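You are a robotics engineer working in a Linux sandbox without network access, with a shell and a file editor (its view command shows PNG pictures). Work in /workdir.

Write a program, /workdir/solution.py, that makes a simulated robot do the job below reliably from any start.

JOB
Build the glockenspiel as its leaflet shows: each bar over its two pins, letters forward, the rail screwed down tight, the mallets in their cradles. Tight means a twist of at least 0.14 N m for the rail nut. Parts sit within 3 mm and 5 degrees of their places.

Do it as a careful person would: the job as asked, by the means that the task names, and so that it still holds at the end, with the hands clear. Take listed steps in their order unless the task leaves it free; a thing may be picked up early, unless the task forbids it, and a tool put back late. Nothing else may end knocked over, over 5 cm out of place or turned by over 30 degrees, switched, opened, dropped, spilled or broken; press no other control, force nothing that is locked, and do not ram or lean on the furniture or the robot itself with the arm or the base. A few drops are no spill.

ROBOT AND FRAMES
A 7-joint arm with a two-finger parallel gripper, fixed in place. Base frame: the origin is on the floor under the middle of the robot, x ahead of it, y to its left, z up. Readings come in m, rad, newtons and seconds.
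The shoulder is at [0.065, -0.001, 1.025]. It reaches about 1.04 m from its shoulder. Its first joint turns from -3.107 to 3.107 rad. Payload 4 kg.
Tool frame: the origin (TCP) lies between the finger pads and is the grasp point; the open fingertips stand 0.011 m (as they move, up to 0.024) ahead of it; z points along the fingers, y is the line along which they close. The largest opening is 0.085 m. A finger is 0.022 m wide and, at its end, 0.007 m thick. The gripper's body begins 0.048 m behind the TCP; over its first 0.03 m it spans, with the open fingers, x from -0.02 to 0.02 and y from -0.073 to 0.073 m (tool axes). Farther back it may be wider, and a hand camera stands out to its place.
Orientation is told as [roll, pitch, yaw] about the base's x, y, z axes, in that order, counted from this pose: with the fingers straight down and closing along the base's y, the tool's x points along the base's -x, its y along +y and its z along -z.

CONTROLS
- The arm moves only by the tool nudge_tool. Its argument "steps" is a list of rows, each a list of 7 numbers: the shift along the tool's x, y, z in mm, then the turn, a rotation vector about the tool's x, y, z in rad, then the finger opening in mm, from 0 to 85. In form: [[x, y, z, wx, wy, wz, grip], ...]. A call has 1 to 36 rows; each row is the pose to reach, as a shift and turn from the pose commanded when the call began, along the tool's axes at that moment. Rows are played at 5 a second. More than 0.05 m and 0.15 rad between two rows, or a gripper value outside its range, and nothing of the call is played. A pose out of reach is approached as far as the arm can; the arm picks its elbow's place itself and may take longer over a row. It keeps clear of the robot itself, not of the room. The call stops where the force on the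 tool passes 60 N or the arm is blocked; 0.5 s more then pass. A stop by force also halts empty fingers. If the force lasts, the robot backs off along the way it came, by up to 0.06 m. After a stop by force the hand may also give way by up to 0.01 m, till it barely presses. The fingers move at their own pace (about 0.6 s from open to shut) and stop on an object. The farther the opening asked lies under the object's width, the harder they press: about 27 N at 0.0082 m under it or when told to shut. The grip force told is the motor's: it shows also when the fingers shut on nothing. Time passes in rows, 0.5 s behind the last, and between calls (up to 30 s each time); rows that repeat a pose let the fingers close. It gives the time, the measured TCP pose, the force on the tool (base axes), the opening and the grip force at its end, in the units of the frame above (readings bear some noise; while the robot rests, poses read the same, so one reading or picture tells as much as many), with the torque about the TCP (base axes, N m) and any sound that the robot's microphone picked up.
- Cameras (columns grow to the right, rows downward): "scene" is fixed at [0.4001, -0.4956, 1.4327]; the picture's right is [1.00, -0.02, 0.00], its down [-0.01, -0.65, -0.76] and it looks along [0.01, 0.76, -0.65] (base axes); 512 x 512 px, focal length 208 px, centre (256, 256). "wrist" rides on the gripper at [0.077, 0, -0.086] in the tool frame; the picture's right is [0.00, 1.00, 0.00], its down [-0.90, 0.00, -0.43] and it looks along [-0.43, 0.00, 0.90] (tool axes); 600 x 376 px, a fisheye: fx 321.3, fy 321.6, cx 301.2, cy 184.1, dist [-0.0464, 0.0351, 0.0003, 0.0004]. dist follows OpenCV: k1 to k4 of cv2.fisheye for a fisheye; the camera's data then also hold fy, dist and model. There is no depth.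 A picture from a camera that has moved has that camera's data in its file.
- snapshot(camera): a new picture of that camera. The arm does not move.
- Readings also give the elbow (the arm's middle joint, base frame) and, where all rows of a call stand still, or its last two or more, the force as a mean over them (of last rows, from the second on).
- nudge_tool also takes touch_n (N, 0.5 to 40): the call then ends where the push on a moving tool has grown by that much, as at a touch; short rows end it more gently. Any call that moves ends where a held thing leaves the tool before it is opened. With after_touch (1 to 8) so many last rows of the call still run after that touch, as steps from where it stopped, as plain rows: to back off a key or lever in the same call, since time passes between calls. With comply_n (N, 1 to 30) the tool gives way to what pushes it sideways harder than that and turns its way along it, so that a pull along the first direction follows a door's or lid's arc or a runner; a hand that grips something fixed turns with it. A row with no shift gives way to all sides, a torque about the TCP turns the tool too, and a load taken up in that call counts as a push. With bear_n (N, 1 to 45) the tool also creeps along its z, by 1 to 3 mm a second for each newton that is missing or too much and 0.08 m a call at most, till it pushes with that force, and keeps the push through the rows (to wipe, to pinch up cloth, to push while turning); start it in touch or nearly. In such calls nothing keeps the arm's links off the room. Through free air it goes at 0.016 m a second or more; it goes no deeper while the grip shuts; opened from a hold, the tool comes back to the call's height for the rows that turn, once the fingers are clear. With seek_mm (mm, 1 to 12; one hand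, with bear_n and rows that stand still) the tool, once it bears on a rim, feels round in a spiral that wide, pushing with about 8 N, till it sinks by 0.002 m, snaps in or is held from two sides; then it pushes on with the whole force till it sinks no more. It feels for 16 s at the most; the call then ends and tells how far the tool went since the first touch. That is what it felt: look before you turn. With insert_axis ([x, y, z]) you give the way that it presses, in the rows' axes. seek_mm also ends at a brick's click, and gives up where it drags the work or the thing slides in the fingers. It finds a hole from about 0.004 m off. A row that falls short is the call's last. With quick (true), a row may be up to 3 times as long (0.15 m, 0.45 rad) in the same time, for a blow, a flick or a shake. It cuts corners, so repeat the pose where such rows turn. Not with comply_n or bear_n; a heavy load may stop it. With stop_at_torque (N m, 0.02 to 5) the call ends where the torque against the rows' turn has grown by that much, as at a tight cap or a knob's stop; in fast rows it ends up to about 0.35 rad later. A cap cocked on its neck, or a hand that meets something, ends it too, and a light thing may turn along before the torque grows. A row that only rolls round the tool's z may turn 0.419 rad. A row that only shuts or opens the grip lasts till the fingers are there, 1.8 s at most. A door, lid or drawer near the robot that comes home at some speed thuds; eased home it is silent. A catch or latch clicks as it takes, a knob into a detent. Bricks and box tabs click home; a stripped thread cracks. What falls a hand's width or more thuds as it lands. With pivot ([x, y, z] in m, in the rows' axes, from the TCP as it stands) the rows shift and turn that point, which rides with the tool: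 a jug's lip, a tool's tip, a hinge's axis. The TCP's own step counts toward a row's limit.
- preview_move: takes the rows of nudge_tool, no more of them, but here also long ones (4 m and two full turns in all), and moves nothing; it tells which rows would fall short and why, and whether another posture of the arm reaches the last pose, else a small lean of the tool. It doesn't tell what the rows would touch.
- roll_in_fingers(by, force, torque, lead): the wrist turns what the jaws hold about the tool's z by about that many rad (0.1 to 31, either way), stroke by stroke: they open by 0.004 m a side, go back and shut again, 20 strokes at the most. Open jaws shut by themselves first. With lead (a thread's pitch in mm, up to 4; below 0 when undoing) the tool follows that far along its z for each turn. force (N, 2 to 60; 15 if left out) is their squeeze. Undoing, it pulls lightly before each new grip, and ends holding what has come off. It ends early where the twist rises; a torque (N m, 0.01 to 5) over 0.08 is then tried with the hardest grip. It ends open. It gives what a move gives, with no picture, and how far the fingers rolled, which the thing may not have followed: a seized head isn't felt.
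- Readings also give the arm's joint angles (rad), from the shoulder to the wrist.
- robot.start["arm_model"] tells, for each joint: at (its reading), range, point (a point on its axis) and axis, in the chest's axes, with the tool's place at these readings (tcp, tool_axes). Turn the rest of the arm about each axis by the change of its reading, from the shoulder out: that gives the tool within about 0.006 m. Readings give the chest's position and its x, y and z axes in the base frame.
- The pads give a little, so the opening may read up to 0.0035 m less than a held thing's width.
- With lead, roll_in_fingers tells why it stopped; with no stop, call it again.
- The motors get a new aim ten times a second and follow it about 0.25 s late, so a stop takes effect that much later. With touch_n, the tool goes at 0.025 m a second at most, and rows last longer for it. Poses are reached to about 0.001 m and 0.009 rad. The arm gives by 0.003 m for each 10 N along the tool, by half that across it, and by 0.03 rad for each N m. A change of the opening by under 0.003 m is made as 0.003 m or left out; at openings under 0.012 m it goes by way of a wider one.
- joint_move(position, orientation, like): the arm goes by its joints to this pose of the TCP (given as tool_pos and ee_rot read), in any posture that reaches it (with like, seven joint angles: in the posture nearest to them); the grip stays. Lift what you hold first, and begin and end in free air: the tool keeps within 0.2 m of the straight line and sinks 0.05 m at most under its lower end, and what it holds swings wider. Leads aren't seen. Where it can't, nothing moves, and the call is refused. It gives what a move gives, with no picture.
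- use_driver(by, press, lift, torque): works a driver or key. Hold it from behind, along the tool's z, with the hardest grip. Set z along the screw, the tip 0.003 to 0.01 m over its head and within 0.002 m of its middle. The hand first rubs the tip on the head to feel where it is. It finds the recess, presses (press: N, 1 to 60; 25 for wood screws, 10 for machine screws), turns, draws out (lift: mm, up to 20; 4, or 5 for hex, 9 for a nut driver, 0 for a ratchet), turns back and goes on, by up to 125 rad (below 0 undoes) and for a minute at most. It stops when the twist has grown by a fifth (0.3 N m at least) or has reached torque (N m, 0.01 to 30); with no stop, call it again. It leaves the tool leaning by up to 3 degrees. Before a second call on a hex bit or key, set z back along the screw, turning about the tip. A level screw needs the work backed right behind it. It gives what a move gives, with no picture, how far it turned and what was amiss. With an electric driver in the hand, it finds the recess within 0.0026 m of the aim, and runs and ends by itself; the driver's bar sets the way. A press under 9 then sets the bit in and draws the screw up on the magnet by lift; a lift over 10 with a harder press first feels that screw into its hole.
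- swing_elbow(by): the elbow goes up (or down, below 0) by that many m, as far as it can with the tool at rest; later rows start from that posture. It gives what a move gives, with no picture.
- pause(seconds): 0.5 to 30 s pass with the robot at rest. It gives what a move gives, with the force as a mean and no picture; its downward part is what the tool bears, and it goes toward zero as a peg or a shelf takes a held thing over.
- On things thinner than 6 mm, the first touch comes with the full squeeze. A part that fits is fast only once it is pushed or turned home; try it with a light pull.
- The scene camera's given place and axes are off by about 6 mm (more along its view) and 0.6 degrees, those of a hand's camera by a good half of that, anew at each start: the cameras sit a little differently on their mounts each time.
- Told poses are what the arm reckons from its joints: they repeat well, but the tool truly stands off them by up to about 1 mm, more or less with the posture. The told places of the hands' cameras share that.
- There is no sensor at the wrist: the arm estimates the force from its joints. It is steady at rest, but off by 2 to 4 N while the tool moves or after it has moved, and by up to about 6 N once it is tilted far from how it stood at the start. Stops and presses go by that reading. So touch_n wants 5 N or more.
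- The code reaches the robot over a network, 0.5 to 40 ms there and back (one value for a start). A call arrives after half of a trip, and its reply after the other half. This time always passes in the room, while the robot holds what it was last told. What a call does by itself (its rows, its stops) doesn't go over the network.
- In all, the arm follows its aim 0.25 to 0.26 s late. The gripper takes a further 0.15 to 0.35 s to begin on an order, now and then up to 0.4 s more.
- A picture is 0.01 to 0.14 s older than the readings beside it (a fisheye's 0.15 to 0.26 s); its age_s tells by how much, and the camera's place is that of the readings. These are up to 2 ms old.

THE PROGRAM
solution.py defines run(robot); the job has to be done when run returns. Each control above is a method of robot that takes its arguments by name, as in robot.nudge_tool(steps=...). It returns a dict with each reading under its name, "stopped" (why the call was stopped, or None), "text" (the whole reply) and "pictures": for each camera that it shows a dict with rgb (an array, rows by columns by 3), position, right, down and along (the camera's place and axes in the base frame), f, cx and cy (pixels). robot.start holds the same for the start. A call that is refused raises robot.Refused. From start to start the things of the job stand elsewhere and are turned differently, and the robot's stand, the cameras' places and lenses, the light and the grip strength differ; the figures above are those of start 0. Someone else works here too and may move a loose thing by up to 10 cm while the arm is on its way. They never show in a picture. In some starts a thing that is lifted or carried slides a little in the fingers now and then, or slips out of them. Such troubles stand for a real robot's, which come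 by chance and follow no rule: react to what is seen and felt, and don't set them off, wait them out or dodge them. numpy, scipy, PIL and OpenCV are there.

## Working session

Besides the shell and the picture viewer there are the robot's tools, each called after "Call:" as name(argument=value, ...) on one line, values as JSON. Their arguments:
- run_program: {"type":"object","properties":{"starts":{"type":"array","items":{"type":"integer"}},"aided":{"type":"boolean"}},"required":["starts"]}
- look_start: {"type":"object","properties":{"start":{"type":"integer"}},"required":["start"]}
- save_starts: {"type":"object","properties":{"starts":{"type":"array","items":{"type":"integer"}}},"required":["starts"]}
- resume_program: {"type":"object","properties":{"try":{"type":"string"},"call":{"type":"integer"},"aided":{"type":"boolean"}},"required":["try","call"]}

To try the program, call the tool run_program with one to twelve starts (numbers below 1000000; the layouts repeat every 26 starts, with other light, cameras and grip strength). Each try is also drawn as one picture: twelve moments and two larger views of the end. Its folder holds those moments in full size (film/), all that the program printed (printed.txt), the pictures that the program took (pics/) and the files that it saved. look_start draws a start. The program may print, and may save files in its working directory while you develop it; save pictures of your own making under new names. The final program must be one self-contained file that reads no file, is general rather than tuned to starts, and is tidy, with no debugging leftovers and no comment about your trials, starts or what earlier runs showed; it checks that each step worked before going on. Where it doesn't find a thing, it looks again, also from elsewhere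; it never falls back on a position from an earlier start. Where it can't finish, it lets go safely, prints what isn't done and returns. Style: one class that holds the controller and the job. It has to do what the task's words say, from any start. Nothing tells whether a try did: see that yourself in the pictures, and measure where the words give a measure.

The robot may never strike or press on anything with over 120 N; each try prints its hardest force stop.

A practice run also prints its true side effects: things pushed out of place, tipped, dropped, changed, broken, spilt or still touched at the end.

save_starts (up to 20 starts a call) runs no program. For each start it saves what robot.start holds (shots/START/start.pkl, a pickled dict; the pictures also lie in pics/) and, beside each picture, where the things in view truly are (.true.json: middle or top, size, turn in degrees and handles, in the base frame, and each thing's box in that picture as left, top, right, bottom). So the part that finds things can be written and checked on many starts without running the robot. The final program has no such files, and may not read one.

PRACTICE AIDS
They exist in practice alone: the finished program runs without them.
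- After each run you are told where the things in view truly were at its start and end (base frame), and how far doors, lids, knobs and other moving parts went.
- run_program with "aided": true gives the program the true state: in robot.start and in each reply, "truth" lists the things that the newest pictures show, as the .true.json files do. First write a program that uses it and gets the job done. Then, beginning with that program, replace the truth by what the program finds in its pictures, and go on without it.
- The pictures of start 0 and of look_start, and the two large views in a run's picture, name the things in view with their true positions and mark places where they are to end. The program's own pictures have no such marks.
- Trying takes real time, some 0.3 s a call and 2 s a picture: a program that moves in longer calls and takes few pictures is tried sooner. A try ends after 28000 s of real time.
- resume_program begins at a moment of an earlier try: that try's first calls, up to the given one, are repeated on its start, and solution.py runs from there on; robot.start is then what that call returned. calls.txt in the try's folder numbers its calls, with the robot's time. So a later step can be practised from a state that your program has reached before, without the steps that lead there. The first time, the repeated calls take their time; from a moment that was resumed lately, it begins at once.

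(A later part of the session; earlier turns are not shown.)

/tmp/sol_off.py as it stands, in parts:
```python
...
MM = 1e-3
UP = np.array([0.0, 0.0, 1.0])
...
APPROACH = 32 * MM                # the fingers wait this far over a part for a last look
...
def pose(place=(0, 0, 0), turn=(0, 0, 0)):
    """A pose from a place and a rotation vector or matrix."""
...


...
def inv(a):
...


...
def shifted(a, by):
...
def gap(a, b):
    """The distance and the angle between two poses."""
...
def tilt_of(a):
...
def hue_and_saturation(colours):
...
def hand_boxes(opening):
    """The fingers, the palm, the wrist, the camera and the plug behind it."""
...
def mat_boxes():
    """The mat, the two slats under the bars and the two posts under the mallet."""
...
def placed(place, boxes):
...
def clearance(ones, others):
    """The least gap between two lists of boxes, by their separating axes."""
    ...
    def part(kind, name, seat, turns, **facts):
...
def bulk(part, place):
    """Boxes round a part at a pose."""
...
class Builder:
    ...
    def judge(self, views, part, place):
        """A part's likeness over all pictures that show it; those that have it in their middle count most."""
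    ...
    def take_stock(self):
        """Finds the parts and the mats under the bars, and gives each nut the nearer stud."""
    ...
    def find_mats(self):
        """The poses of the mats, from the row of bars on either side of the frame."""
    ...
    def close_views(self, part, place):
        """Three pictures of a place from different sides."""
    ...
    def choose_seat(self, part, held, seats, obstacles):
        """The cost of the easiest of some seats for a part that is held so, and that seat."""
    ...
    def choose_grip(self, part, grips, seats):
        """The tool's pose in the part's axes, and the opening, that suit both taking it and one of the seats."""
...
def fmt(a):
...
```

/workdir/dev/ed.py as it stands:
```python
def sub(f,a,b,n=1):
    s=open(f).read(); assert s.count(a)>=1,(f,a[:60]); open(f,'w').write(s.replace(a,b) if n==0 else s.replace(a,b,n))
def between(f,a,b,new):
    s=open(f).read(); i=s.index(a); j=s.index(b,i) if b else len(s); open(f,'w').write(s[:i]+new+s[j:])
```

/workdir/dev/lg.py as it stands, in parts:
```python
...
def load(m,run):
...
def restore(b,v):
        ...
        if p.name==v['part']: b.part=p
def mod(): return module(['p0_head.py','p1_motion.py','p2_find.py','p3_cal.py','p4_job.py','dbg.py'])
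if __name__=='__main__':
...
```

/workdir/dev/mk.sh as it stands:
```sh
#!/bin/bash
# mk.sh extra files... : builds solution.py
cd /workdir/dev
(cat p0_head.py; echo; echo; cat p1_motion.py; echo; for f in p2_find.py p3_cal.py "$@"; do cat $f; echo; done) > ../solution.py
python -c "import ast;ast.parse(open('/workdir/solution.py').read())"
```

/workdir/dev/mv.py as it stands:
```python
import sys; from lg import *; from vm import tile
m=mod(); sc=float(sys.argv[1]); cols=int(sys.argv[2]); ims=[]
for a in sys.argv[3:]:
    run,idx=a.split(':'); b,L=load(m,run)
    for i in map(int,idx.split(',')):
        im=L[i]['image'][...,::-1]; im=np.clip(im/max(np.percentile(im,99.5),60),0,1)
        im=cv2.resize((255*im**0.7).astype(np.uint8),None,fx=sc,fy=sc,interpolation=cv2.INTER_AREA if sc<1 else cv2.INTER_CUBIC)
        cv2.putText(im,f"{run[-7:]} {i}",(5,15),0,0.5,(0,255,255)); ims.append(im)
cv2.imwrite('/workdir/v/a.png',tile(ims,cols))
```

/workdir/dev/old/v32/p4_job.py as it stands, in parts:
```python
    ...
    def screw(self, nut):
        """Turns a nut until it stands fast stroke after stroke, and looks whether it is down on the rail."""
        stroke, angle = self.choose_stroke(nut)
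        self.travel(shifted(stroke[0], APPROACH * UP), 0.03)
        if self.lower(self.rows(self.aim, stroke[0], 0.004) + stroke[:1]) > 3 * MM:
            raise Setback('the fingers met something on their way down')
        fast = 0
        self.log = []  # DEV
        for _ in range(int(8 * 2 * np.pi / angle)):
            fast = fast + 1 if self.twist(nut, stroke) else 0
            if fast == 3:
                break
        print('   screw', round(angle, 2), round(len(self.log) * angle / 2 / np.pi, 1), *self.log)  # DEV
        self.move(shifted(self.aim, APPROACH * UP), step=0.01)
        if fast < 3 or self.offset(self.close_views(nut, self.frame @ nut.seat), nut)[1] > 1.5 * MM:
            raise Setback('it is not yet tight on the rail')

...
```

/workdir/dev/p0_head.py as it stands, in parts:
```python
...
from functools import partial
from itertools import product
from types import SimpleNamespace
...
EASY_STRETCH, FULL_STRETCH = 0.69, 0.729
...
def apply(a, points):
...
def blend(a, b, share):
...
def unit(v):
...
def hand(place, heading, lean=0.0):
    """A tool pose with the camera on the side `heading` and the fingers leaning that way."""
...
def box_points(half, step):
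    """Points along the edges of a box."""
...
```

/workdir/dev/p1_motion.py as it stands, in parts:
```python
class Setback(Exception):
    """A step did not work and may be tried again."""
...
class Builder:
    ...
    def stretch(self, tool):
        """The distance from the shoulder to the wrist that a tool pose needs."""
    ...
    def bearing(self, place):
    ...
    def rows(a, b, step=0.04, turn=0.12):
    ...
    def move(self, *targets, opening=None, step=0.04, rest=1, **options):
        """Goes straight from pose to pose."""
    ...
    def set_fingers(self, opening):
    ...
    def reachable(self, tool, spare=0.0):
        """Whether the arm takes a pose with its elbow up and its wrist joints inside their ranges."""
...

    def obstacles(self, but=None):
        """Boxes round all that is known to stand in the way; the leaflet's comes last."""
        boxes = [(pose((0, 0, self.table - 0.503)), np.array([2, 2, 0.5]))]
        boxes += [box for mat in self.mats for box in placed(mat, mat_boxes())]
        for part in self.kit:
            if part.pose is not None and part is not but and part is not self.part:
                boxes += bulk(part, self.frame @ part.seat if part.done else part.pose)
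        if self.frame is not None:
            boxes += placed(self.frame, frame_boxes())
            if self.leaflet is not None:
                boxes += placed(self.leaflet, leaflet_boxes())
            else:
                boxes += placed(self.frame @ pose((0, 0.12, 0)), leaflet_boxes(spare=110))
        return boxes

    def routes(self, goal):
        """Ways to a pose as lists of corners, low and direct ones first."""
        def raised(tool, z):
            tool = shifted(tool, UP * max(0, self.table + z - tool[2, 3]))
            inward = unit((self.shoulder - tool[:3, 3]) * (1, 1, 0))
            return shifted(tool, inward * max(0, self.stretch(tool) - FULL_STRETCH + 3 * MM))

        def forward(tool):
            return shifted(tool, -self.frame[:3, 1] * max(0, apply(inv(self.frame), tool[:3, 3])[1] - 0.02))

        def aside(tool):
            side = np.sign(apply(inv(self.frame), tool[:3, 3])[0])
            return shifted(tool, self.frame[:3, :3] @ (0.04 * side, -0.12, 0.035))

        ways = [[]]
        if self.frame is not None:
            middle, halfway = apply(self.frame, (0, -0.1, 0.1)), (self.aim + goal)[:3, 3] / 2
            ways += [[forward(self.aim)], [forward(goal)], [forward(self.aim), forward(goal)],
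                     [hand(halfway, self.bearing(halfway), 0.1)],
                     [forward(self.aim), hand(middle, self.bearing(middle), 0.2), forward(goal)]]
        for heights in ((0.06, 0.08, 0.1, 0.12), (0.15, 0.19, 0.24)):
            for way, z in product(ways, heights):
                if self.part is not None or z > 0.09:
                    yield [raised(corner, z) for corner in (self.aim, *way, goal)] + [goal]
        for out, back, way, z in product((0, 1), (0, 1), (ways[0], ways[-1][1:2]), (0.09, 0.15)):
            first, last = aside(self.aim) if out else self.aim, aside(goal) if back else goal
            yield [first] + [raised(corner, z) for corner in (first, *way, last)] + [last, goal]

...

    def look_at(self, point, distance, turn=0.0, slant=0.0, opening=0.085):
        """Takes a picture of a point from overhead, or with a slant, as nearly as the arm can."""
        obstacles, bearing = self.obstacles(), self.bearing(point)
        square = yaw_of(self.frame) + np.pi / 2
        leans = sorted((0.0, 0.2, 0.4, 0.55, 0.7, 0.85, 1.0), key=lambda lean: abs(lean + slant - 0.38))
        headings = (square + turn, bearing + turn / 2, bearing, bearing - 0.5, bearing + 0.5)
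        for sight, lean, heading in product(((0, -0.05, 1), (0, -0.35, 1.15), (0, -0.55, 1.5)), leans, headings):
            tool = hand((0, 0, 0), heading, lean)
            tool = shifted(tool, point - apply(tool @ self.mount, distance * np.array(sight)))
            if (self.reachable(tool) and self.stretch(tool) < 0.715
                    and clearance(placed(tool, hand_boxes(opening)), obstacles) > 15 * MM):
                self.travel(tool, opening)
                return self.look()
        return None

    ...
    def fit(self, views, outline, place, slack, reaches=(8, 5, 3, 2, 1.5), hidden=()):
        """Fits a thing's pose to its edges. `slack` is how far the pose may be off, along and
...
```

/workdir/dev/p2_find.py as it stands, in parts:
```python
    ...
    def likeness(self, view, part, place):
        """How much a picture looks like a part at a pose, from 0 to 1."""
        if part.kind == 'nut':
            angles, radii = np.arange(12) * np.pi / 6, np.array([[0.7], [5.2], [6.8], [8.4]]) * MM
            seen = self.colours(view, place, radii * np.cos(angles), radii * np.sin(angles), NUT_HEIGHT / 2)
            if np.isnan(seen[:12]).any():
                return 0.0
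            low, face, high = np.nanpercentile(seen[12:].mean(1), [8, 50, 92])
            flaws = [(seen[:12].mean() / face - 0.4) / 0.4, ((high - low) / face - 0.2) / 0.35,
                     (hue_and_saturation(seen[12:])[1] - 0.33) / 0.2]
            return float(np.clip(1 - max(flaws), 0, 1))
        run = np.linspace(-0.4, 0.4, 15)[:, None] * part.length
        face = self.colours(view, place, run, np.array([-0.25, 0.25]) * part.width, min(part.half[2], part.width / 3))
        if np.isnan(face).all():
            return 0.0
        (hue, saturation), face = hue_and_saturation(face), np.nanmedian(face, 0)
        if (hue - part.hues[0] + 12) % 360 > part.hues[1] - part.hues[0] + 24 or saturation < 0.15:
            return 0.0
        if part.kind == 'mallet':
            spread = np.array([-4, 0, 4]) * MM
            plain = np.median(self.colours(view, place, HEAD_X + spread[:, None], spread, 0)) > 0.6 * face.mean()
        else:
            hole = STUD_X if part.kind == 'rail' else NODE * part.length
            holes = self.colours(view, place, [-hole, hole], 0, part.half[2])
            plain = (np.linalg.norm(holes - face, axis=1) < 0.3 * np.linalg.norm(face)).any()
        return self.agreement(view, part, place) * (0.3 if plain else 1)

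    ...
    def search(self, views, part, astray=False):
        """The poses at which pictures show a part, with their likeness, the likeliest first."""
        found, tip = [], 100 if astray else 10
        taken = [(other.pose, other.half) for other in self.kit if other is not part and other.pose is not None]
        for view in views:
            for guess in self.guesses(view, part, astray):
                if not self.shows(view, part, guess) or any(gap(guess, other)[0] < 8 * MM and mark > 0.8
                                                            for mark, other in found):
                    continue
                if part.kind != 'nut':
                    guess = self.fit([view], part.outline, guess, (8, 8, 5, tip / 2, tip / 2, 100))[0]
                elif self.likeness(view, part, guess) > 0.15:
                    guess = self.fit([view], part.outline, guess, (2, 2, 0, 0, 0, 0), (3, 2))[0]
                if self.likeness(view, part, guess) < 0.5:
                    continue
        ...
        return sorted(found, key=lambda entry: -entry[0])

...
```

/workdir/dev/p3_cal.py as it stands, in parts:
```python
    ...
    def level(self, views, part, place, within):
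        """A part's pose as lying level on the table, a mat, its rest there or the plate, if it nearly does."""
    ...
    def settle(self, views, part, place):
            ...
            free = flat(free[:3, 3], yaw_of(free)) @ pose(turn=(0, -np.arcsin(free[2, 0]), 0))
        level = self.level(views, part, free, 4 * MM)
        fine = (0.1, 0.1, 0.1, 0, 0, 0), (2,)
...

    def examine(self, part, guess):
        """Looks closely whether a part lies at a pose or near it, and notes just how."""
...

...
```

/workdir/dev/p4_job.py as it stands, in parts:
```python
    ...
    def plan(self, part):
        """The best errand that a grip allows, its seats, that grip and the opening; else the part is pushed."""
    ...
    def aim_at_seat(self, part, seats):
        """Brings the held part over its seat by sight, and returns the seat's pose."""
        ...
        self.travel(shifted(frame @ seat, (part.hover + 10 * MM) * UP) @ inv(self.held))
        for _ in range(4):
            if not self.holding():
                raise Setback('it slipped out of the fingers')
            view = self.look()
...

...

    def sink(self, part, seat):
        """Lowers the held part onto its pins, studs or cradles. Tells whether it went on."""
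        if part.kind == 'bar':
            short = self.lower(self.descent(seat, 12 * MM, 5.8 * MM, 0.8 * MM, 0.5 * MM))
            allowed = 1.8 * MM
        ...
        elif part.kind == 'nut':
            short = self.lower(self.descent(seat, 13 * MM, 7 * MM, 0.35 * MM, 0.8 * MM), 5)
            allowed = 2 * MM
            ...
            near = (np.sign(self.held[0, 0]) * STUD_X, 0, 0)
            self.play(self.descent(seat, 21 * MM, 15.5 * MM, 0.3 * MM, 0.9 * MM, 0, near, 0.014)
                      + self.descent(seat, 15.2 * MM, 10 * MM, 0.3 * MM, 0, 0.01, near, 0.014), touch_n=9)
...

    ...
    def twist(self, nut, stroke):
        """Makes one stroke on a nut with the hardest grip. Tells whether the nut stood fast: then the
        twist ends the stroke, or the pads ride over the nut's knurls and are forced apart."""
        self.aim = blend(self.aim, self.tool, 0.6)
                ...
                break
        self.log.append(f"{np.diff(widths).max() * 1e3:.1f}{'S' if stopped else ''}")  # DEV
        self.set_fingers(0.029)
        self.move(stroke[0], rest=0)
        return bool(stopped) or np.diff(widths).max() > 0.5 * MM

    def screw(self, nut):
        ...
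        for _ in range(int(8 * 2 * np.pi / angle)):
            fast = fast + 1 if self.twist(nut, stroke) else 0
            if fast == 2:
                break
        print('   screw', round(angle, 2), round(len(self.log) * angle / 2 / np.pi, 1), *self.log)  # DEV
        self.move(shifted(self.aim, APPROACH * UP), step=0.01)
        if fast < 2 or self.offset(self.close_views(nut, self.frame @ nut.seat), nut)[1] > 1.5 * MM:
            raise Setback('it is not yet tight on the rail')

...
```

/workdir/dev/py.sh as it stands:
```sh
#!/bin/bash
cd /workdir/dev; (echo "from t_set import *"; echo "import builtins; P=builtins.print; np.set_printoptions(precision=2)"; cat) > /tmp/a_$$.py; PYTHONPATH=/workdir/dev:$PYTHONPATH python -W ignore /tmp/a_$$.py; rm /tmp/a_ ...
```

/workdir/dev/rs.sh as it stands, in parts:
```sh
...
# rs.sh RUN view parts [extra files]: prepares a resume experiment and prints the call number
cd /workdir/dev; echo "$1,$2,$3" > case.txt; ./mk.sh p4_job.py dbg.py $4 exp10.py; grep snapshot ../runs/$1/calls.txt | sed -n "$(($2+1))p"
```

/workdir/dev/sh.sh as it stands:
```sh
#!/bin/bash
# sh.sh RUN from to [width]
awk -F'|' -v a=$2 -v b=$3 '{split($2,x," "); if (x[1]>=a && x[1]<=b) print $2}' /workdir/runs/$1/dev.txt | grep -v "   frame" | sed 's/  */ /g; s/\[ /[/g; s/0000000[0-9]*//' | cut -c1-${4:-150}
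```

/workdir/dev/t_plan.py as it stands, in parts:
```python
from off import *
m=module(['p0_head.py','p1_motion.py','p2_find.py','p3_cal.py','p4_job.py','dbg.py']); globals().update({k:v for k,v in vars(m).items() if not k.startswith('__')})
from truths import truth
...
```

```bash
cd /workdir/dev && python - <<'E'
from ed import *
f='p2_find.py'
sub(f,"""            flaws = [(seen[:12].mean() / face - 0.4) / 0.4, ((high - low) / face - 0.2) / 0.35,
                     (hue_and_saturation(seen[12:])[1] - 0.33) / 0.2]
""","""            bore, patchy = seen[:12].mean() / face, ((high - low) / face - 0.2) / 0.35
            flaws = [(bore - 0.4) / 0.4, min(patchy, 3 * bore), (hue_and_saturation(seen[12:])[1] - 0.33) / 0.2]
""")
sub(f,"""        found, tip = [], 100 if astray else 10
        taken = [(other.pose, other.half) for other in self.kit if other is not part and other.pose is not None]
""","""        found, tip, taken = [], 100 if astray else 10, self.others(part)
""")
f='p1_motion.py'
between(f,"    def obstacles(","        if self.frame is not None:\n            boxes += placed(self.frame, frame",'''    def others(self, but):
        """Boxes round the parts that are not in the hand, but for one."""
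        return [box for part in self.kit if part.pose is not None and part is not but and part is not self.part
                for box in bulk(part, self.frame @ part.seat if part.done else part.pose)]

    def obstacles(self, but=None):
        """Boxes round all that is known to stand in the way; the leaflet's comes last."""
        boxes = [(pose((0, 0, self.table - 0.503)), np.array([2, 2, 0.5]))] + self.others(but)
        boxes += [box for mat in self.mats for box in placed(mat, mat_boxes())]
''')
f='p4_job.py'
sub(f,"""Tells whether the nut stood fast: then the
        twist ends the stroke, or the pads ride over the nut's knurls and are forced apart.\"\"\"""","""Counts the signs that the nut stood fast: the
        twist ends the stroke, and the pads ride over the nut's knurls, which changes the opening.\"\"\"""")
sub(f,"return bool(stopped) or np.diff(widths).max() > 0.5 * MM","return bool(stopped) + int(np.abs(np.diff(widths)).max() > 0.35 * MM)")
sub(f,"""            fast = fast + 1 if self.twist(nut, stroke) else 0
            if fast == 2:
""","""            signs = self.twist(nut, stroke)
            fast = fast + signs if signs else 0
            if fast >= 3:
""")
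sub(f,"if fast < 2 or","if fast < 3 or")
sub(f,"""f"{np.diff(widths).max() * 1e3:.1f}""","""f"{np.abs(np.diff(widths)).max() * 1e3:.1f}""")
E
./py.sh <<'E'
b,L=load(m,'035_start0'); restore(b,L[71]); p=b.kit[10]; dry(b); b.aim=L[70]['tool']; b.opening=0.085
er,seats,g,op=b.plan(p); goal=shifted(p.pose@g,APPROACH*UP); obs=b.obstacles(); boxes=hand_boxes(op)+hand_boxes(0.085)[:6]
here,there=(clearance(placed(t,boxes),obs)-MM for t in (b.aim,goal)); P(here,there)
for n,corners in enumerate(b.routes(goal)):
    if n<30: continue
    for k,(a,c) in enumerate(zip([b.aim]+corners,corners)):
        bad=[(t,clearance(placed(t,boxes),obs),min(10*MM,here+gap(b.aim,t)[0]/5,there+gap(goal,t)[0]/5)) for t in b.rows(a,c,0.012,0.06)]
        bad=[x for x in bad if x[1]<=x[2] or not b.reachable(x[0],3*MM)]
        if bad: P(n,k,len(corners),m.fmt(inv(b.frame)@bad[0][0]),round(bad[0][1]*1e3,1),round(bad[0][2]*1e3,1),b.reachable(bad[0][0],3*MM),round(b.stretch(bad[0][0]),3)); break
E
```

```text
0.014718695741677085 -0.005585427211595827
30 2 5 [327.84 189.52  90.  ] [179.65 -50.99  87.67] 8.1 8.9 True 0.698
31 2 5 [326.79 221.59 150.  ] [179.73 -53.39  85.11] 6.1 10.0 True 0.71
32 3 6 [214.51 132.9   93.41] [-178.9   -40.65   78.46] 8.3 10.0 True 0.604
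33 3 6 [246.29 167.4  150.  ] [-179.03  -44.98   79.43] 4.8 10.0 True 0.639
34 2 5 [356.53 139.61  91.32] [179.78 -53.99  84.44] 50.1 10.0 False 0.666
35 2 5 [365.74 133.66 150.  ] [180.   -55.78  82.38] 81.3 10.0 False 0.659
36 3 6 [158.16   1.04  96.44] [-178.94  -30.62   76.43] 29.1 10.0 False 0.505
37 3 6 [276.78  76.83 150.  ] [-179.03  -45.01   79.43] 83.3 10.0 False 0.586
38 2 5 [330.28 230.9   90.  ] [179.89 -55.03  83.26] 1.1 2.5 True 0.711
39 2 5 [330.28 230.9  150.  ] [179.89 -55.03  83.26] 3.7 10.0 True 0.711
40 3 6 [214.51 132.9   93.41] [-178.9   -40.65   78.46] 8.3 10.0 True 0.604
41 3 6 [246.29 167.4  150.  ] [-179.03  -44.98   79.43] 4.8 10.0 True 0.639
42 2 5 [367.49  80.21  90.78] [179.66 -51.79  86.83] 39.3 10.0 False 0.646
43 2 5 [366.09 122.97 150.  ] [179.89 -54.99  83.31] 85.5 10.0 False 0.657
44 3 6 [158.16   1.04  96.44] [-178.94  -30.62   76.43] 29.1 10.0 False 0.505
45 3 6 [276.78  76.83 150.  ] [-179.03  -45.01   79.43] 83.3 10.0 False 0.586
```

```bash
cd /workdir/dev && ./sh.sh 035_start11 50 125 130 | grep -v "hold\|sits"; python mv.py 0.66 3 035_start11:55,62,70,74,86,90
```

```text
50 sink 0.2 [0.17 -0.32 5.96] [0.02 -0.26 0.04] 
52 purple bar seen put [343.31 -100.49 17.5 ] [0. -0. 91.22] 1.0 tool [342.87 -100.03 70.41] [180. 0. 91.29] 0.038
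52 gripped 0.0248 25.7 [-0.33 -0.14 -0.31] [0. -0. -0.07] 0.1
52 The purple bar: the arm stopped on its way: stopped in row 10: the held thing left the tool; the commanded pose is now the meas
55 purple bar examined [244.55 -56.25 14.67] [-0.94 7.76 91.48] [0. 0.87 0.87]
58 purple bar examined [244.52 -56.18 15.36] [1.1 7.86 91.5 ] [0.8]
59 purple bar seen put [244.75 -56.2 15.35] [1.09 7.87 91.45] 0.97 tool [244.86 -53.83 70.51] [-178.91 -0.69 91.58] 0.038
59 gripped 0.0248 25.4 [-0.43 -0.52 -0.63] [-0.03 0.08 0.17] 0.4
59 The purple bar: the arm stopped on its way: stopped in row 5: the held thing left the tool; the commanded pose is now the measu
63 purple bar examined [245.53 -58.7 17.12] [-3.8 7. 117.52] [0. 0.93 0.95]
66 purple bar examined [245.78 -59.04 15.76] [3.7 6.91 117.46] [0.86]
67 purple bar seen put [245.85 -59.05 15.76] [3.7 6.91 117.44] 0.97 tool [245.99 -56.72 70.51] [-176.5 -1.38 116.71] 0.038
67 gripped 0.0248 25.7 [-0.17 0.47 -0.02] [0.22 -0.14 -0.3 ] -0.2
67 The purple bar: the arm stopped on its way: stopped in row 16: the held thing left the tool; the commanded pose is now the meas
71 purple bar examined [70.5 37.02 41.09] [-30.26 0. 89.96] [0.09 0.83]
71 slides [(0.2, False, [21.0, -0.0]), (0.2, False, [-21.0, 0.0]), (0.5, False, [-0.0, -21.0]), (0.6, False, [0.0, 21.0]), (1.2, T
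71 The purple bar: there was no room for the fingers.
78 purple bar examined [71.44 36.94 42.04] [-25.88 -0.4 90.03] [0.19 0.41 0.41]
84 purple bar examined [71.95 37.09 42.41] [-26.22 -0.08 90.12] [0.46 0.45 0.44]
87 purple bar examined [71.9 37.06 43.22] [-26.22 -1.08 89.82] [0.6 0.46 0.46]
87 slides [(0.2, False, [21.0, -0.0]), (0.2, False, [-21.0, 0.0]), (0.4, False, [0.0, 21.0]), (0.5, False, [-0.0, -21.0]), (1.2, T
87 SHORT 0.0086 0.009 [0.13 1.29 -1.04 0.79 1. 1.42 -0.06] None 0.676
87 The purple bar: there was no room for the fingers.
87 SHORT 0.0086 0.009 [0.15 1.25 -1.04 0.75 0.97 1.47 -0.03] None 0.683
91 purple bar examined [70.4 37. 41.66] [-30.88 -0.08 90. ] [0. 0.89 0.89]
91 slides [(0.2, False, [21.0, -0.0]), (0.2, False, [-21.0, 0.0]), (0.5, False, [0.0, 21.0]), (0.5, False, [-0.0, -21.0]), (1.2, T
91 The purple bar: there was no room for the fingers.
95 purple bar examined [64.26 56.61 42.23] [1.12 3.17 95.87] [0.84]
96 purple bar seen put [64.25 56.41 42.25] [1.12 3.17 95.83] 1.0 tool [66.97 34.65 97.11] [-179.2 3.44 95.69] 0.038
96 gripped 0.0251 25.8 [-0.39 0.35 -0.32] [0.02 0.2 0.14] 0.1
98 sink 0.4 [0.53 -0.27 6.29] [-0. -0.22 -0.06] 
100 pink bar seen put [-330.9 -120. 17.5] [0. -0. 92.35] 0.99 tool [-330.73 -119.47 71.81] [-179.83 -0.11 92.78] 0.038
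100 gripped 0.0251 25.5 [0.12 0.05 -0.81] [-0.17 0. 0.14] 0.7
102 sink 0.3 [0.21 -0.21 6.09] [0.06 0.09 -0.01] 
107 rail seen put [40.11 -176.73 4. ] [-0. 0. 173.52] 0.97 tool [117.28 -184.5 57.31] [-179.89 0.23 -6.6 ] 0.031
107 gripped 0.0181 25.6 [0.8 0.46 0.29] [0.12 0.23 0.12] -0.5
109 rail t 515.2 tool [-79.15 67.83 78.81] [-179.71 0.92 179.91] F [0.5, -1.9, -1.1] T [0.53, 0.13, 0.2] w 0.0181 26.1 []
109 sink 0.2 [-0.33 0.01 0.68] [0.09 -0.02 -0.15] 
115 left nut examined [-348.61 -234.24 7.32] [0.23 0.1 47.18] [0.97]
116 left nut seen put [-348.78 -234.16 7.32] [0.23 0.1 47.18] 1.0 tool [-348.48 -234.44 59.61] [-179.89 -0.11 118.38] 0.035
116 gripped 0.0216 26.0 [0.03 -0.24 0.11] [0.08 0.02 0.05] -0.1
118 sink 2.7 [0.49 0.92 9.66] [0.32 -0.2 0.18] stopped in row 12: the force on the tool
120 sink 3.4 [0.51 0.35 10.37] [0.19 0.02 -0.41] 
122 sink 3.3 [0.37 0.31 10.3 ] [0.3 0.1 -0.23] 
124 sink 3.3 [0.37 0.53 10.28] [0.27 -0.34 0.07] stopped in row 18: the force on the tool
124 The left nut: it does not go onto its place.
```

View /workdir/v/a.png

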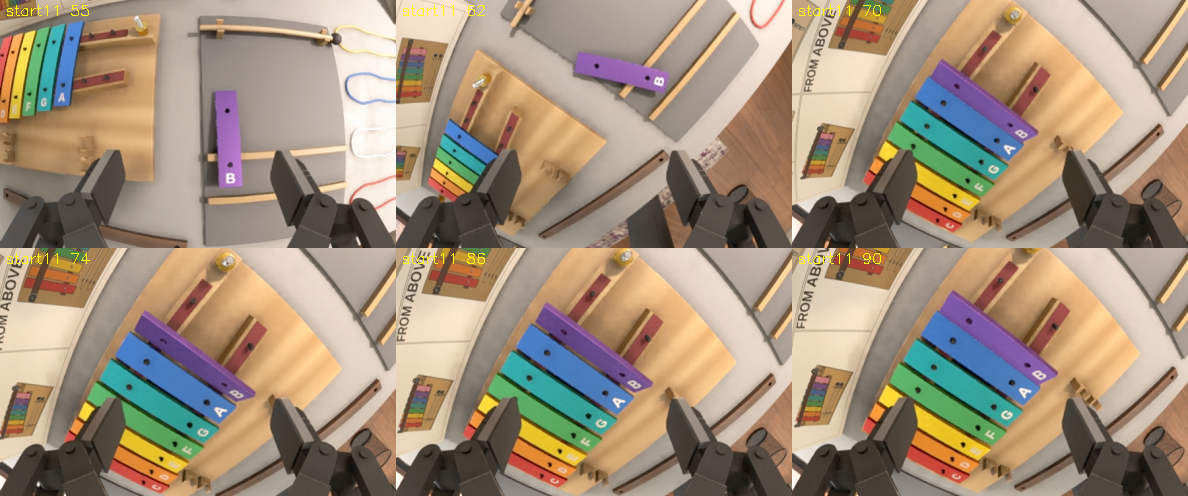

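```bash
cd /workdir/dev && python - <<'E'
from ed import *
f='p1_motion.py'
between(f,"    def routes(","    def look_at(",'''    def routes(self, start, goal):
        """Ways between two poses as lists of corners, low and direct ones first."""
        def raised(tool, z):
            tool = shifted(tool, UP * max(0, self.table + z - tool[2, 3]))
            inward = unit((self.shoulder - tool[:3, 3]) * (1, 1, 0))
            return shifted(tool, inward * max(0, self.stretch(tool) - FULL_STRETCH + 3 * MM))

        def forward(tool):
            return shifted(tool, -self.frame[:3, 1] * max(0, apply(inv(self.frame), tool[:3, 3])[1] - 0.02))

        middle, halfway = apply(self.frame, (0, -0.1, 0.1)), (start + goal)[:3, 3] / 2
        ways = [[], [forward(start)], [forward(goal)], [forward(start), forward(goal)],
                [hand(halfway, self.bearing(halfway), 0.1)],
                [forward(start), hand(middle, self.bearing(middle), 0.2), forward(goal)]]
        for heights in ((0.06, 0.08, 0.1, 0.12), (0.15, 0.19, 0.24)):
            for way, z in product(ways, heights):
                if self.part is not None or z > 0.09:
                    yield [start] + [raised(corner, z) for corner in (start, *way, goal)] + [goal]

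    def escapes(self, tool):
        """Poses before and above one in a tight corner, with the hand more upright."""
        upright = hand(tool[:3, 3], self.bearing(tool[:3, 3]))
        for back, up, side, share in product((0.15, 0.1, 0.2), (0.04, 0.01, 0.08), (0, 0.04, -0.04), (0.3, 0.1)):
            yield shifted(blend(tool, upright, share), self.frame[:3, :3] @ (side, -back, up))

    def travel(self, goal, opening=None):
        """Goes to a pose by a way that keeps the hand and its load clear of everything known."""
        def free(tool):
            least = min(10 * MM, here + gap(self.aim, tool)[0] / 10, there + gap(goal, tool)[0] / 10)
            return self.reachable(tool, 3 * MM) and clearance(placed(tool, boxes), obstacles) > least

        def passable(*corners):
            return all(free(tool) for a, b in zip(corners, corners[1:]) for tool in self.rows(a, b, 0.012, 0.06))

        def ends():
            yield self.aim, goal
            yield from product(*([end, *islice((via for via in self.escapes(end) if passable(end, via)), 2)]
                                 for end in (self.aim, goal)))

        if opening is not None and opening < self.opening:
            self.set_fingers(opening)
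        obstacles, boxes = self.obstacles(), hand_boxes(self.opening if opening is None else opening)
        if self.part is not None:
            boxes = hand_boxes(self.part.width) + bulk(self.part, self.held)
        here, there = (clearance(placed(tool, boxes), obstacles) - MM for tool in (self.aim, goal))
        for first, last in ends():
            for corners in self.routes(first, last):
                if passable(*corners):
                    corners = [b for a, b in zip([self.aim] + corners, corners + [goal]) if max(gap(a, b)) > 1e-4]
                    why = self.move(*corners or [goal], opening=opening, step=0.045 if self.part is None else 0.022, rest=2)
                    if why:
                        raise Setback(f'the arm stopped on its way: {why}')
                    self.aim = blend(self.aim, self.tool, 0.4)
                    return
        raise Setback('no clear way for the hand')

''')
sub('p0_head.py',"from itertools import product","from itertools import islice, product")
f='p3_cal.py'
between(f,"        level = self.level(views, part, free, 4 * MM)","    def examine(",'''        level = self.level(views, part, free, 4.5 * MM)
        corners = box_points(part.half, 1)
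        near = np.abs(apply(free, corners) - apply(level, corners))[:, 2].max() < (3 if part.kind == 'nut' else 1.5) * MM
        shares = [self.fit(views, part.outline, place, (0.1, 0.1, 0.1, 0, 0, 0), (2,))[1] for place in (free, level)]
        place = level if near or shares[0] < shares[1] + 0.06 else free
        return self.judge(views, part, place), place

''')
f='p4_job.py'
sub(f,'''    def sink(self, part, seat):
        """Lowers the held part onto its pins, studs or cradles. Tells whether it went on."""''','''    def sink(self, part, seat, wide):
        """Lowers the held part onto its pins, studs or cradles, circling that widely. Tells whether it went on."""''')
sub(f,"0.8 * MM, 0.5 * MM))","0.8 * MM, 0.6 * wide))")
sub(f,"0.35 * MM, 0.8 * MM), 5)","0.35 * MM, wide), 5)")
sub(f,"0.3 * MM, 0.9 * MM, 0, near","0.3 * MM, 1.1 * wide, 0, near")
sub(f,"        for _ in range(4):\n            seat = self.aim_at_seat(part, seats)\n            if self.sink(part, seat) and","        for wide in (0.8, 0.8, 1.3, 1.8):\n            seat = self.aim_at_seat(part, seats)\n            if self.sink(part, seat, wide * MM) and")
E
grep -n "travel" p3_cal.py | head -3; cat t_plan.py | head -50
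```

```text
35:            self.travel(shifted(tool, -1.2 * self.frame[:3, 1] * max(0, self.stretch(tool) - 0.71)))
from off import *
m=module(['p0_head.py','p1_motion.py','p2_find.py','p3_cal.py','p4_job.py','dbg.py']); globals().update({k:v for k,v in vars(m).items() if not k.startswith('__')})
from truths import truth
extra={s%26:T for s,b,V,T in sets(m)}
for s in map(int,sys.argv[1:]):
    r=Dummy(); r.start=pickle.load(open(f'/workdir/shots/{s}/start.pkl','rb')); b=Builder(r); T=extra.get(s,truth(s))
    tp=lambda t:flat(t['centre'],np.radians(t['yaw']))
    t=[t for t in T if t['name']=='glockenspiel frame'][0]; b.frame=flat((*t['centre'][:2],0.725),np.radians(t['yaw']))
    for t in T:
        if 'leaflet' in t['name']: b.leaflet=flat((*t['centre'][:2],0.725),np.radians(t['yaw']))@pose((0,-0.095,0))
    def play(poses,opening=None,**k):
        b.aim=poses[-1]; b.opening=opening or b.opening; b.reading=dict(b.reading,tool_pos=b.aim[:3,3],ee_rot=Rotation.from_matrix(b.aim[:3,:3]@np.diag([-1.,1,-1])).as_euler('xyz'))
    b.play=play; b.look=lambda:1; t0=time.time(); b.aim=hand(apply(b.frame,(0,-0.1,0.2)),0.7,0.3)
    for p in b.kit:
        name={'bar':'tone bar','rail':'keeper rail','nut':'rail nut','mallet':'mallet'}[p.kind]
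        tt=[t for t in T if t['name']==name and (p.kind!='bar' or abs(t['size'][1]-p.length)<0.001)]
        tt=tt[int(p.name[:5] in('right','front')):]
        if tt: p.pose=tp(tt[0])@flat((0,0,0.0005*(p.kind=='bar')),np.pi/2*(p.kind=='bar'))
    b.survey=lambda *a:0; b.take_stock(); out=[]
    for p in b.kit:
        if p.pose is None: p.done=True; p.pose=b.frame@p.seat; continue
        try:
            g,o=b.choose_grip(p)
            if g is None: raise Setback('no room')
            pass; G=p.pose@g; b.travel(shifted(G,APPROACH*UP),o); b.part,b.held=p,inv(g); b.aim=shifted(G,0.02*UP)
            c,seat=b.choose_seat(p,b.held,b.obstacles()); H=shifted(b.frame@seat,(p.hover+0.01)*UP)@g; b.travel(H); b.part=None; b.aim=shifted(H,0.01*UP)
            if p.kind!='bar' or tilt_of(G)>0.31: out.append(f"{p.kind[0]}{tilt_of(G):.2f}/{b.stretch(G)*1e3:.0f}/{o*1e3:.0f}"+(f"/roll{tilt_of(seat):.2f}/{b.stretch(H):.3f}" if p.kind=='rail' and tilt_of(seat)>0 else '')+(f"/L{clearance(placed(G,hand_boxes(o)),b.obstacles()[-1:])*1e3:.0f}/s{b.choose_stroke(p)[1]}" if p.kind=='nut' else ''))
        except (Setback,Failure) as e: out.append(f'{p.name}:{e}'.upper()); b.part=None
        p.done=True
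    print(s,' '.join(out),round(time.time()-t0))
```

```bash
cd /workdir/dev && python - <<'E'
from ed import *
f='t_plan.py'
sub(f,"b.survey=lambda *a:0; b.take_stock(); out=[]","b.mats=b.find_mats(); b.survey=lambda *a:[]; b.take_stock(); out=[]")
sub(f,"""            g,o=b.choose_grip(p)
            if g is None: raise Setback('no room')
            pass;""","""            if p.kind=='nut' and len(b.close_views(p,p.pose))<3: out.append('FEWVIEWS')
            w=b.choose_grip(p,p.grips,p.seats)
            if w is None: raise Setback('no room')
            g,o=w;""")
sub(f,"b.choose_seat(p,b.held,b.obstacles())","b.choose_seat(p,b.held,p.seats,b.obstacles())")
sub(f,"if p.kind!='bar' or tilt_of(G)>0.31:","if p.kind=='nut' and (tilt_of(G)>0.5 or o<0.03):")
E
(python t_plan.py $(seq 0 12) > /tmp/p1.txt 2>&1 &) ; python t_plan.py $(seq 13 25) > /tmp/p2.txt 2>&1; sleep 20; cat /tmp/p1.txt /tmp/p2.txt | cut -c1-150
```

```text
0 RIGHT NUT:NO ROOM 2
1  3
2  2
3  4
4  2
5  3
6  2
7  4
8 n0.54/681/35/L247/s1.5 5
9  3
10  2
11 n0.54/687/35/L8/s1.8 3
12 n0.54/672/35/L185/s2.2 3
13 n0.77/694/35/L91/s2.2 2
14  2
15  3
16  6
17  3
18  3
19 n0.66/685/27/L1/s2.2 6
20  4
21  3
22  3
23 n0.87/724/35/L14/s1.8 2
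24  9
25 RIGHT NUT:NO ROOM 3
```

```bash
cd /workdir/dev && ./mk.sh p4_job.py dbg.py
```

```text
(no output)
```

Call:
run_program(starts=[0,19,11,12,23,14], aided=true)

```text
start 0: the program ran to its end; ended at 830 s after 505 calls; force stops 0; side effects: none; picture: runs/036_start0/film.png
truly, at the start (base frame, m): glockenspiel frame middle [0.569, 0.305, 0.756], turned -45.0 degrees; tone bar middle [0.301, 0.427, 0.742], turned -46.0 degrees; tone bar middle [0.763, -0.037, 0.742], turned -41.0 degrees; tone bar middle [0.645, 0.065, 0.742], turned -41.0 degrees; tone bar middle [0.229, 0.502, 0.742], turned -46.0 degrees; tone bar middle [0.684, 0.031, 0.742], turned -41.0 degrees; tone bar middle [0.337, 0.389, 0.742], turned -46.0 degrees; tone bar middle [0.724, -0.003, 0.742], turned -41.0 degrees; tone bar middle [0.265, 0.465, 0.742], turned -46.0 degrees; keeper rail middle [0.43, 0.184, 0.729], turned -48.0 degrees; mallet middle [0.416, 0.568, 0.744], turned -46.0 degrees; mallet middle [0.825, 0.148, 0.744], turned -41.0 degrees; rail nut middle [0.323, 0.537, 0.736], turned -44.0 degrees; c six piano key middle [0.086, 0.676, 0.794], turned to -0.0 degrees (shut 0.0, open 3.0); b five piano key middle [0.064, 0.684, 0.794], turned to -0.0 degrees (shut 0.0, open 3.0); a five piano key middle [0.047, 0.702, 0.794], turned to -0.0 degrees (shut 0.0, open 3.0)
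truly, at the end (base frame, m): glockenspiel frame middle [0.568, 0.304, 0.756], turned -45.0 degrees; tone bar middle [0.511, 0.4, 0.759], turned -45.0 degrees; tone bar middle [0.534, 0.38, 0.759], turned -45.0 degrees; tone bar middle [0.558, 0.359, 0.759], turned -45.0 degrees; tone bar middle [0.58, 0.338, 0.759], turned -45.0 degrees; tone bar middle [0.604, 0.317, 0.759], turned -45.0 degrees; tone bar middle [0.627, 0.296, 0.759], turned -45.0 degrees; tone bar middle [0.65, 0.276, 0.759], turned -45.0 degrees; tone bar middle [0.672, 0.254, 0.759], turned -45.0 degrees; keeper rail middle [0.616, 0.351, 0.772], turned -45.0 degrees; mallet middle [0.416, 0.568, 0.744], turned -46.0 degrees; mallet middle [0.825, 0.148, 0.744], turned -41.0 degrees; rail nut middle [0.719, 0.248, 0.788], turned 11.0 degrees; glockenspiel leaflet middle [0.751, 0.436, 0.858], turned -45.0 degrees; parts rest middle [0.743, 0.06, 0.738], turned -41.0 degrees; patch lead middle [1.009, 0.002, 0.728]
truly, parts that move: c six piano key turns from 0 (shut) to 3 (open) degrees: -0 at the start, -0 to -0 on the way, -0 at the end; b five piano key turns from 0 (shut) to 3 (open) degrees: -0 at the start, -0 to -0 on the way, -0 at the end; a five piano key turns from 0 (shut) to 3 (open) degrees: -0 at the start, -0 to -0 on the way, -0 at the end; a sharp five piano key turns from 0 (shut) to 3 (open) degrees: -0 at the start, -0 to -0 on the way, -0 at the end
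left ['right nut', 'rear mallet', 'front mallet']

start 19: the program ran to its end; ended at 1783 s after 947 calls; force stops 0; side effects: none; picture: runs/036_start19/film.png
truly, at the start (base frame, m): glockenspiel frame middle [0.559, 0.28, 0.756], turned -45.0 degrees; tone bar middle [0.29, 0.402, 0.742], turned -41.0 degrees; tone bar middle [0.731, -0.059, 0.742], turned -45.0 degrees; tone bar middle [0.62, 0.05, 0.742], turned -45.0 degrees; tone bar middle [0.211, 0.469, 0.742], turned -41.0 degrees; tone bar middle [0.657, 0.014, 0.742], turned -45.0 degrees; tone bar middle [0.329, 0.368, 0.742], turned -41.0 degrees; tone bar middle [0.694, -0.023, 0.742], turned -45.0 degrees; tone bar middle [0.25, 0.436, 0.742], turned -41.0 degrees; keeper rail middle [0.421, 0.079, 0.729], turned 136.0 degrees; mallet middle [0.391, 0.553, 0.744], turned -41.0 degrees; mallet middle [0.805, 0.121, 0.744], turned -45.0 degrees; rail nut middle [0.396, 0.148, 0.731], turned -91.0 degrees; rail nut middle [0.873, 0.211, 0.731], turned -42.0 degrees; parts rest middle [0.309, 0.464, 0.738], turned -41.0 degrees; glockenspiel leaflet middle [0.744, 0.421, 0.858], turned -43.0 degrees
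truly, at the end (base frame, m): glockenspiel frame middle [0.557, 0.278, 0.756], turned -44.0 degrees; tone bar middle [0.498, 0.372, 0.759], turned -44.0 degrees; tone bar middle [0.522, 0.352, 0.759], turned -44.0 degrees; tone bar middle [0.546, 0.332, 0.759], turned -44.0 degrees; tone bar middle [0.568, 0.312, 0.759], turned -44.0 degrees; tone bar middle [0.592, 0.291, 0.759], turned -44.0 degrees; tone bar middle [0.615, 0.272, 0.759], turned -43.0 degrees; tone bar middle [0.639, 0.251, 0.759], turned -44.0 degrees; tone bar middle [0.663, 0.231, 0.759], turned -44.0 degrees; keeper rail middle [0.604, 0.326, 0.772], turned 136.0 degrees; mallet middle [0.496, 0.209, 0.751], turned -44.0 degrees; mallet middle [0.514, 0.228, 0.751], turned -44.0 degrees; rail nut middle [0.498, 0.428, 0.782], turned -75.0 degrees; rail nut middle [0.709, 0.226, 0.782], turned -48.0 degrees; parts rest middle [0.718, 0.038, 0.738], turned -45.0 degrees; glockenspiel leaflet middle [0.743, 0.424, 0.858], turned -43.0 degrees
truly, parts that move: a sharp five piano key turns from 0 (shut) to 3 (open) degrees: -0 at the start, -0 to -0 on the way, -0 at the end; b five piano key turns from 0 (shut) to 3 (open) degrees: -0 at the start, -0 to -0 on the way, -0 at the end; c six piano key turns from 0 (shut) to 3 (open) degrees: -0 at the start, -0 to -0 on the way, -0 at the end
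left []

start 11: the program ran to its end; ended at 1425 s after 851 calls; force stops 0; side effects: none; picture: runs/036_start11/film.png
truly, at the start (base frame, m): glockenspiel frame middle [0.589, 0.305, 0.756], turned -47.0 degrees; tone bar middle [0.314, 0.43, 0.742], turned -45.0 degrees; tone bar middle [0.785, -0.053, 0.742], turned -46.0 degrees; tone bar middle [0.677, 0.059, 0.742], turned -46.0 degrees; tone bar middle [0.24, 0.503, 0.742], turned -45.0 degrees; tone bar middle [0.713, 0.022, 0.742], turned -46.0 degrees; tone bar middle [0.351, 0.393, 0.742], turned -45.0 degrees; tone bar middle [0.749, -0.015, 0.742], turned -46.0 degrees; tone bar middle [0.277, 0.467, 0.742], turned -45.0 degrees; keeper rail middle [0.487, 0.155, 0.729], turned -54.0 degrees; mallet middle [0.425, 0.574, 0.744], turned -45.0 degrees; mallet middle [0.863, 0.126, 0.744], turned -46.0 degrees; rail nut middle [0.18, 0.402, 0.731], turned 14.0 degrees; rail nut middle [0.878, 0.221, 0.731], turned 93.0 degrees; c six piano key middle [0.086, 0.676, 0.794], turned to -0.0 degrees (shut 0.0, open 3.0); b five piano key middle [0.064, 0.684, 0.794], turned to -0.0 degrees (shut 0.0, open 3.0)
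truly, at the end (base frame, m): glockenspiel frame middle [0.587, 0.305, 0.756], turned -47.0 degrees; tone bar middle [0.532, 0.402, 0.759], turned -47.0 degrees; tone bar middle [0.555, 0.38, 0.759], turned -47.0 degrees; tone bar middle [0.577, 0.36, 0.759], turned -47.0 degrees; tone bar middle [0.6, 0.338, 0.759], turned -47.0 degrees; tone bar middle [0.623, 0.317, 0.759], turned -47.0 degrees; tone bar middle [0.645, 0.296, 0.759], turned -47.0 degrees; tone bar middle [0.667, 0.274, 0.759], turned -47.0 degrees; tone bar middle [0.69, 0.252, 0.759], turned -47.0 degrees; keeper rail middle [0.636, 0.351, 0.772], turned 133.0 degrees; mallet middle [0.542, 0.257, 0.751], turned -47.0 degrees; mallet middle [0.522, 0.24, 0.751], turned -47.0 degrees; rail nut middle [0.537, 0.458, 0.782], turned -42.0 degrees; rail nut middle [0.736, 0.244, 0.782], turned 73.0 degrees; glockenspiel leaflet middle [0.757, 0.474, 0.858], turned -46.0 degrees; parts rest middle [0.338, 0.491, 0.738], turned -45.0 degrees
truly, parts that move: c six piano key turns from 0 (shut) to 3 (open) degrees: -0 at the start, -0 to -0 on the way, -0 at the end; b five piano key turns from 0 (shut) to 3 (open) degrees: -0 at the start, -0 to -0 on the way, -0 at the end
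left []

start 12: the program ran to its end; ended at 1181 s after 710 calls; force stops 0; side effects: none; picture: runs/036_start12/film.png
truly, at the start (base frame, m): glockenspiel frame middle [0.587, 0.164, 0.756], turned -43.0 degrees; tone bar middle [0.363, 0.321, 0.742], turned -45.0 degrees; tone bar middle [0.797, -0.16, 0.742], turned -47.0 degrees; tone bar middle [0.691, -0.046, 0.742], turned -47.0 degrees; tone bar middle [0.289, 0.395, 0.742], turned -45.0 degrees; tone bar middle [0.727, -0.084, 0.742], turned -47.0 degrees; tone bar middle [0.399, 0.285, 0.742], turned -45.0 degrees; tone bar middle [0.762, -0.122, 0.742], turned -47.0 degrees; tone bar middle [0.326, 0.358, 0.742], turned -45.0 degrees; keeper rail middle [0.482, 0.057, 0.729], turned -48.0 degrees; mallet middle [0.475, 0.465, 0.744], turned -45.0 degrees; mallet middle [0.88, 0.017, 0.744], turned -47.0 degrees; rail nut middle [0.536, 0.525, 0.731], turned 53.0 degrees; rail nut middle [0.888, -0.113, 0.735], turned 94.0 degrees
truly, at the end (base frame, m): glockenspiel frame middle [0.586, 0.165, 0.756], turned -43.0 degrees; tone bar middle [0.525, 0.259, 0.759], turned -43.0 degrees; tone bar middle [0.549, 0.239, 0.759], turned -43.0 degrees; tone bar middle [0.573, 0.22, 0.759], turned -43.0 degrees; tone bar middle [0.596, 0.2, 0.759], turned -43.0 degrees; tone bar middle [0.62, 0.18, 0.759], turned -43.0 degrees; tone bar middle [0.645, 0.16, 0.759], turned -43.0 degrees; tone bar middle [0.668, 0.141, 0.759], turned -43.0 degrees; tone bar middle [0.691, 0.12, 0.759], turned -43.0 degrees; keeper rail middle [0.631, 0.214, 0.772], turned -43.0 degrees; mallet middle [0.526, 0.096, 0.751], turned -43.0 degrees; mallet middle [0.544, 0.115, 0.751], turned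 -43.0 degrees; rail nut middle [0.525, 0.314, 0.783], turned 70.0 degrees; rail nut middle [0.738, 0.115, 0.782], turned -97.0 degrees; parts rest middle [0.789, -0.062, 0.738], turned -47.0 degrees; parts rest middle [0.387, 0.382, 0.738], turned -45.0 degrees
truly, parts that move: c six piano key turns from 0 (shut) to 3 (open) degrees: -0 at the start, -0 to -0 on the way, -0 at the end; a sharp five piano key turns from 0 (shut) to 3 (open) degrees: -0 at the start, -0 to -0 on the way, -0 at the end; b five piano key turns from 0 (shut) to 3 (open) degrees: -0 at the start, -0 to -0 on the way, -0 at the end; g sharp five piano key turns from 0 (shut) to 3 (open) degrees: -0 at the start, -0 to -0 on the way, -0 at the end; f sharp five piano key turns from 0 (shut) to 3 (open) degrees: -0 at the start, -0 to -0 on the way, -0 at the end
left []

start 23: the program ran to its end; ended at 1398 s after 822 calls; force stops 0; side effects: none; picture: runs/036_start23/film.png
truly, at the start (base frame, m): glockenspiel frame middle [0.551, 0.361, 0.756], turned -40.0 degrees; tone bar middle [0.292, 0.482, 0.742], turned -44.0 degrees; tone bar middle [0.795, 0.031, 0.742], turned -41.0 degrees; tone bar middle [0.677, 0.133, 0.742], turned -41.0 degrees; tone bar middle [0.217, 0.554, 0.742], turned -44.0 degrees; tone bar middle [0.717, 0.099, 0.742], turned -41.0 degrees; tone bar middle [0.329, 0.446, 0.742], turned -44.0 degrees; tone bar middle [0.756, 0.065, 0.742], turned -41.0 degrees; tone bar middle [0.255, 0.518, 0.742], turned -44.0 degrees; keeper rail middle [0.424, 0.242, 0.729], turned -48.0 degrees; mallet middle [0.402, 0.627, 0.744], turned -44.0 degrees; mallet middle [0.857, 0.216, 0.744], turned -41.0 degrees; rail nut middle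 [0.335, 0.621, 0.736], turned 72.0 degrees; rail nut middle [0.959, 0.361, 0.731], turned 34.0 degrees; parts rest middle [0.315, 0.543, 0.738], turned -44.0 degrees; glockenspiel leaflet middle [0.717, 0.572, 0.858], turned -43.0 degrees
truly, at the end (base frame, m): glockenspiel frame middle [0.55, 0.361, 0.756], turned -40.0 degrees; tone bar middle [0.485, 0.451, 0.759], turned -40.0 degrees; tone bar middle [0.51, 0.433, 0.759], turned -40.0 degrees; tone bar middle [0.535, 0.414, 0.759], turned -40.0 degrees; tone bar middle [0.559, 0.395, 0.759], turned -40.0 degrees; tone bar middle [0.584, 0.377, 0.759], turned -40.0 degrees; tone bar middle [0.609, 0.359, 0.759], turned -40.0 degrees; tone bar middle [0.634, 0.34, 0.759], turned -40.0 degrees; tone bar middle [0.658, 0.321, 0.759], turned -40.0 degrees; keeper rail middle [0.593, 0.413, 0.772], turned 140.0 degrees; mallet middle [0.495, 0.288, 0.751], turned -40.0 degrees; mallet middle [0.512, 0.309, 0.751], turned -40.0 degrees; rail nut middle [0.482, 0.506, 0.782], turned 36.0 degrees; rail nut middle [0.706, 0.319, 0.782], turned -44.0 degrees; parts rest middle [0.316, 0.543, 0.738], turned -44.0 degrees; parts rest middle [0.776, 0.128, 0.738], turned -41.0 degrees
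truly, parts that move: c six piano key turns from 0 (shut) to 3 (open) degrees: -0 at the start, -0 to -0 on the way, -0 at the end; a sharp five piano key turns from 0 (shut) to 3 (open) degrees: -0 at the start, -0 to -0 on the way, -0 at the end; b five piano key turns from 0 (shut) to 3 (open) degrees: -0 at the start, -0 to -0 on the way, -0 at the end; g sharp five piano key turns from 0 (shut) to 3 (open) degrees: -0 at the start, -0 to -0 on the way, -0 at the end
left []

start 14: the program ran to its end; ended at 1464 s after 873 calls; force stops 0; side effects: none; picture: runs/036_start14/film.png
truly, at the start (base frame, m): glockenspiel frame middle [0.482, 0.36, 0.756], turned -46.0 degrees; tone bar middle [0.25, 0.497, 0.742], turned -43.0 degrees; tone bar middle [0.711, 0.039, 0.742], turned -42.0 degrees; tone bar middle [0.595, 0.143, 0.742], turned -42.0 degrees; tone bar middle [0.173, 0.567, 0.742], turned -43.0 degrees; tone bar middle [0.634, 0.108, 0.742], turned -42.0 degrees; tone bar middle [0.288, 0.461, 0.742], turned -43.0 degrees; tone bar middle [0.673, 0.074, 0.742], turned -42.0 degrees; tone bar middle [0.212, 0.532, 0.742], turned -43.0 degrees; keeper rail middle [0.387, 0.248, 0.729], turned -41.0 degrees; mallet middle [0.356, 0.644, 0.744], turned -43.0 degrees; mallet middle [0.776, 0.223, 0.744], turned -42.0 degrees; rail nut middle [0.369, 0.525, 0.736], turned 1.0 degrees; rail nut middle [0.497, 0.076, 0.731], turned -43.0 degrees; parts rest middle [0.271, 0.558, 0.738], turned -43.0 degrees
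truly, at the end (base frame, m): glockenspiel frame middle [0.481, 0.359, 0.756], turned -46.0 degrees; tone bar middle [0.424, 0.455, 0.759], turned -46.0 degrees; tone bar middle [0.447, 0.435, 0.759], turned -46.0 degrees; tone bar middle [0.471, 0.414, 0.759], turned -46.0 degrees; tone bar middle [0.494, 0.392, 0.759], turned -46.0 degrees; tone bar middle [0.516, 0.371, 0.759], turned -47.0 degrees; tone bar middle [0.538, 0.35, 0.759], turned -46.0 degrees; tone bar middle [0.561, 0.329, 0.759], turned -46.0 degrees; tone bar middle [0.583, 0.306, 0.759], turned -46.0 degrees; keeper rail middle [0.53, 0.405, 0.772], turned -46.0 degrees; mallet middle [0.417, 0.292, 0.751], turned -46.0 degrees; mallet middle [0.436, 0.31, 0.751], turned -46.0 degrees; rail nut middle [0.428, 0.511, 0.782], turned -11.0 degrees; rail nut middle [0.63, 0.3, 0.782], turned -52.0 degrees; parts rest middle [0.272, 0.559, 0.738], turned -43.0 degrees; parts rest middle [0.694, 0.136, 0.738], turned -42.0 degrees
truly, parts that move: c six piano key turns from 0 (shut) to 3 (open) degrees: -0 at the start, -0 to -0 on the way, -0 at the end; a sharp five piano key turns from 0 (shut) to 3 (open) degrees: -0 at the start, -0 to -0 on the way, -0 at the end; b five piano key turns from 0 (shut) to 3 (open) degrees: -0 at the start, -0 to -0 on the way, -0 at the end
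left []
```

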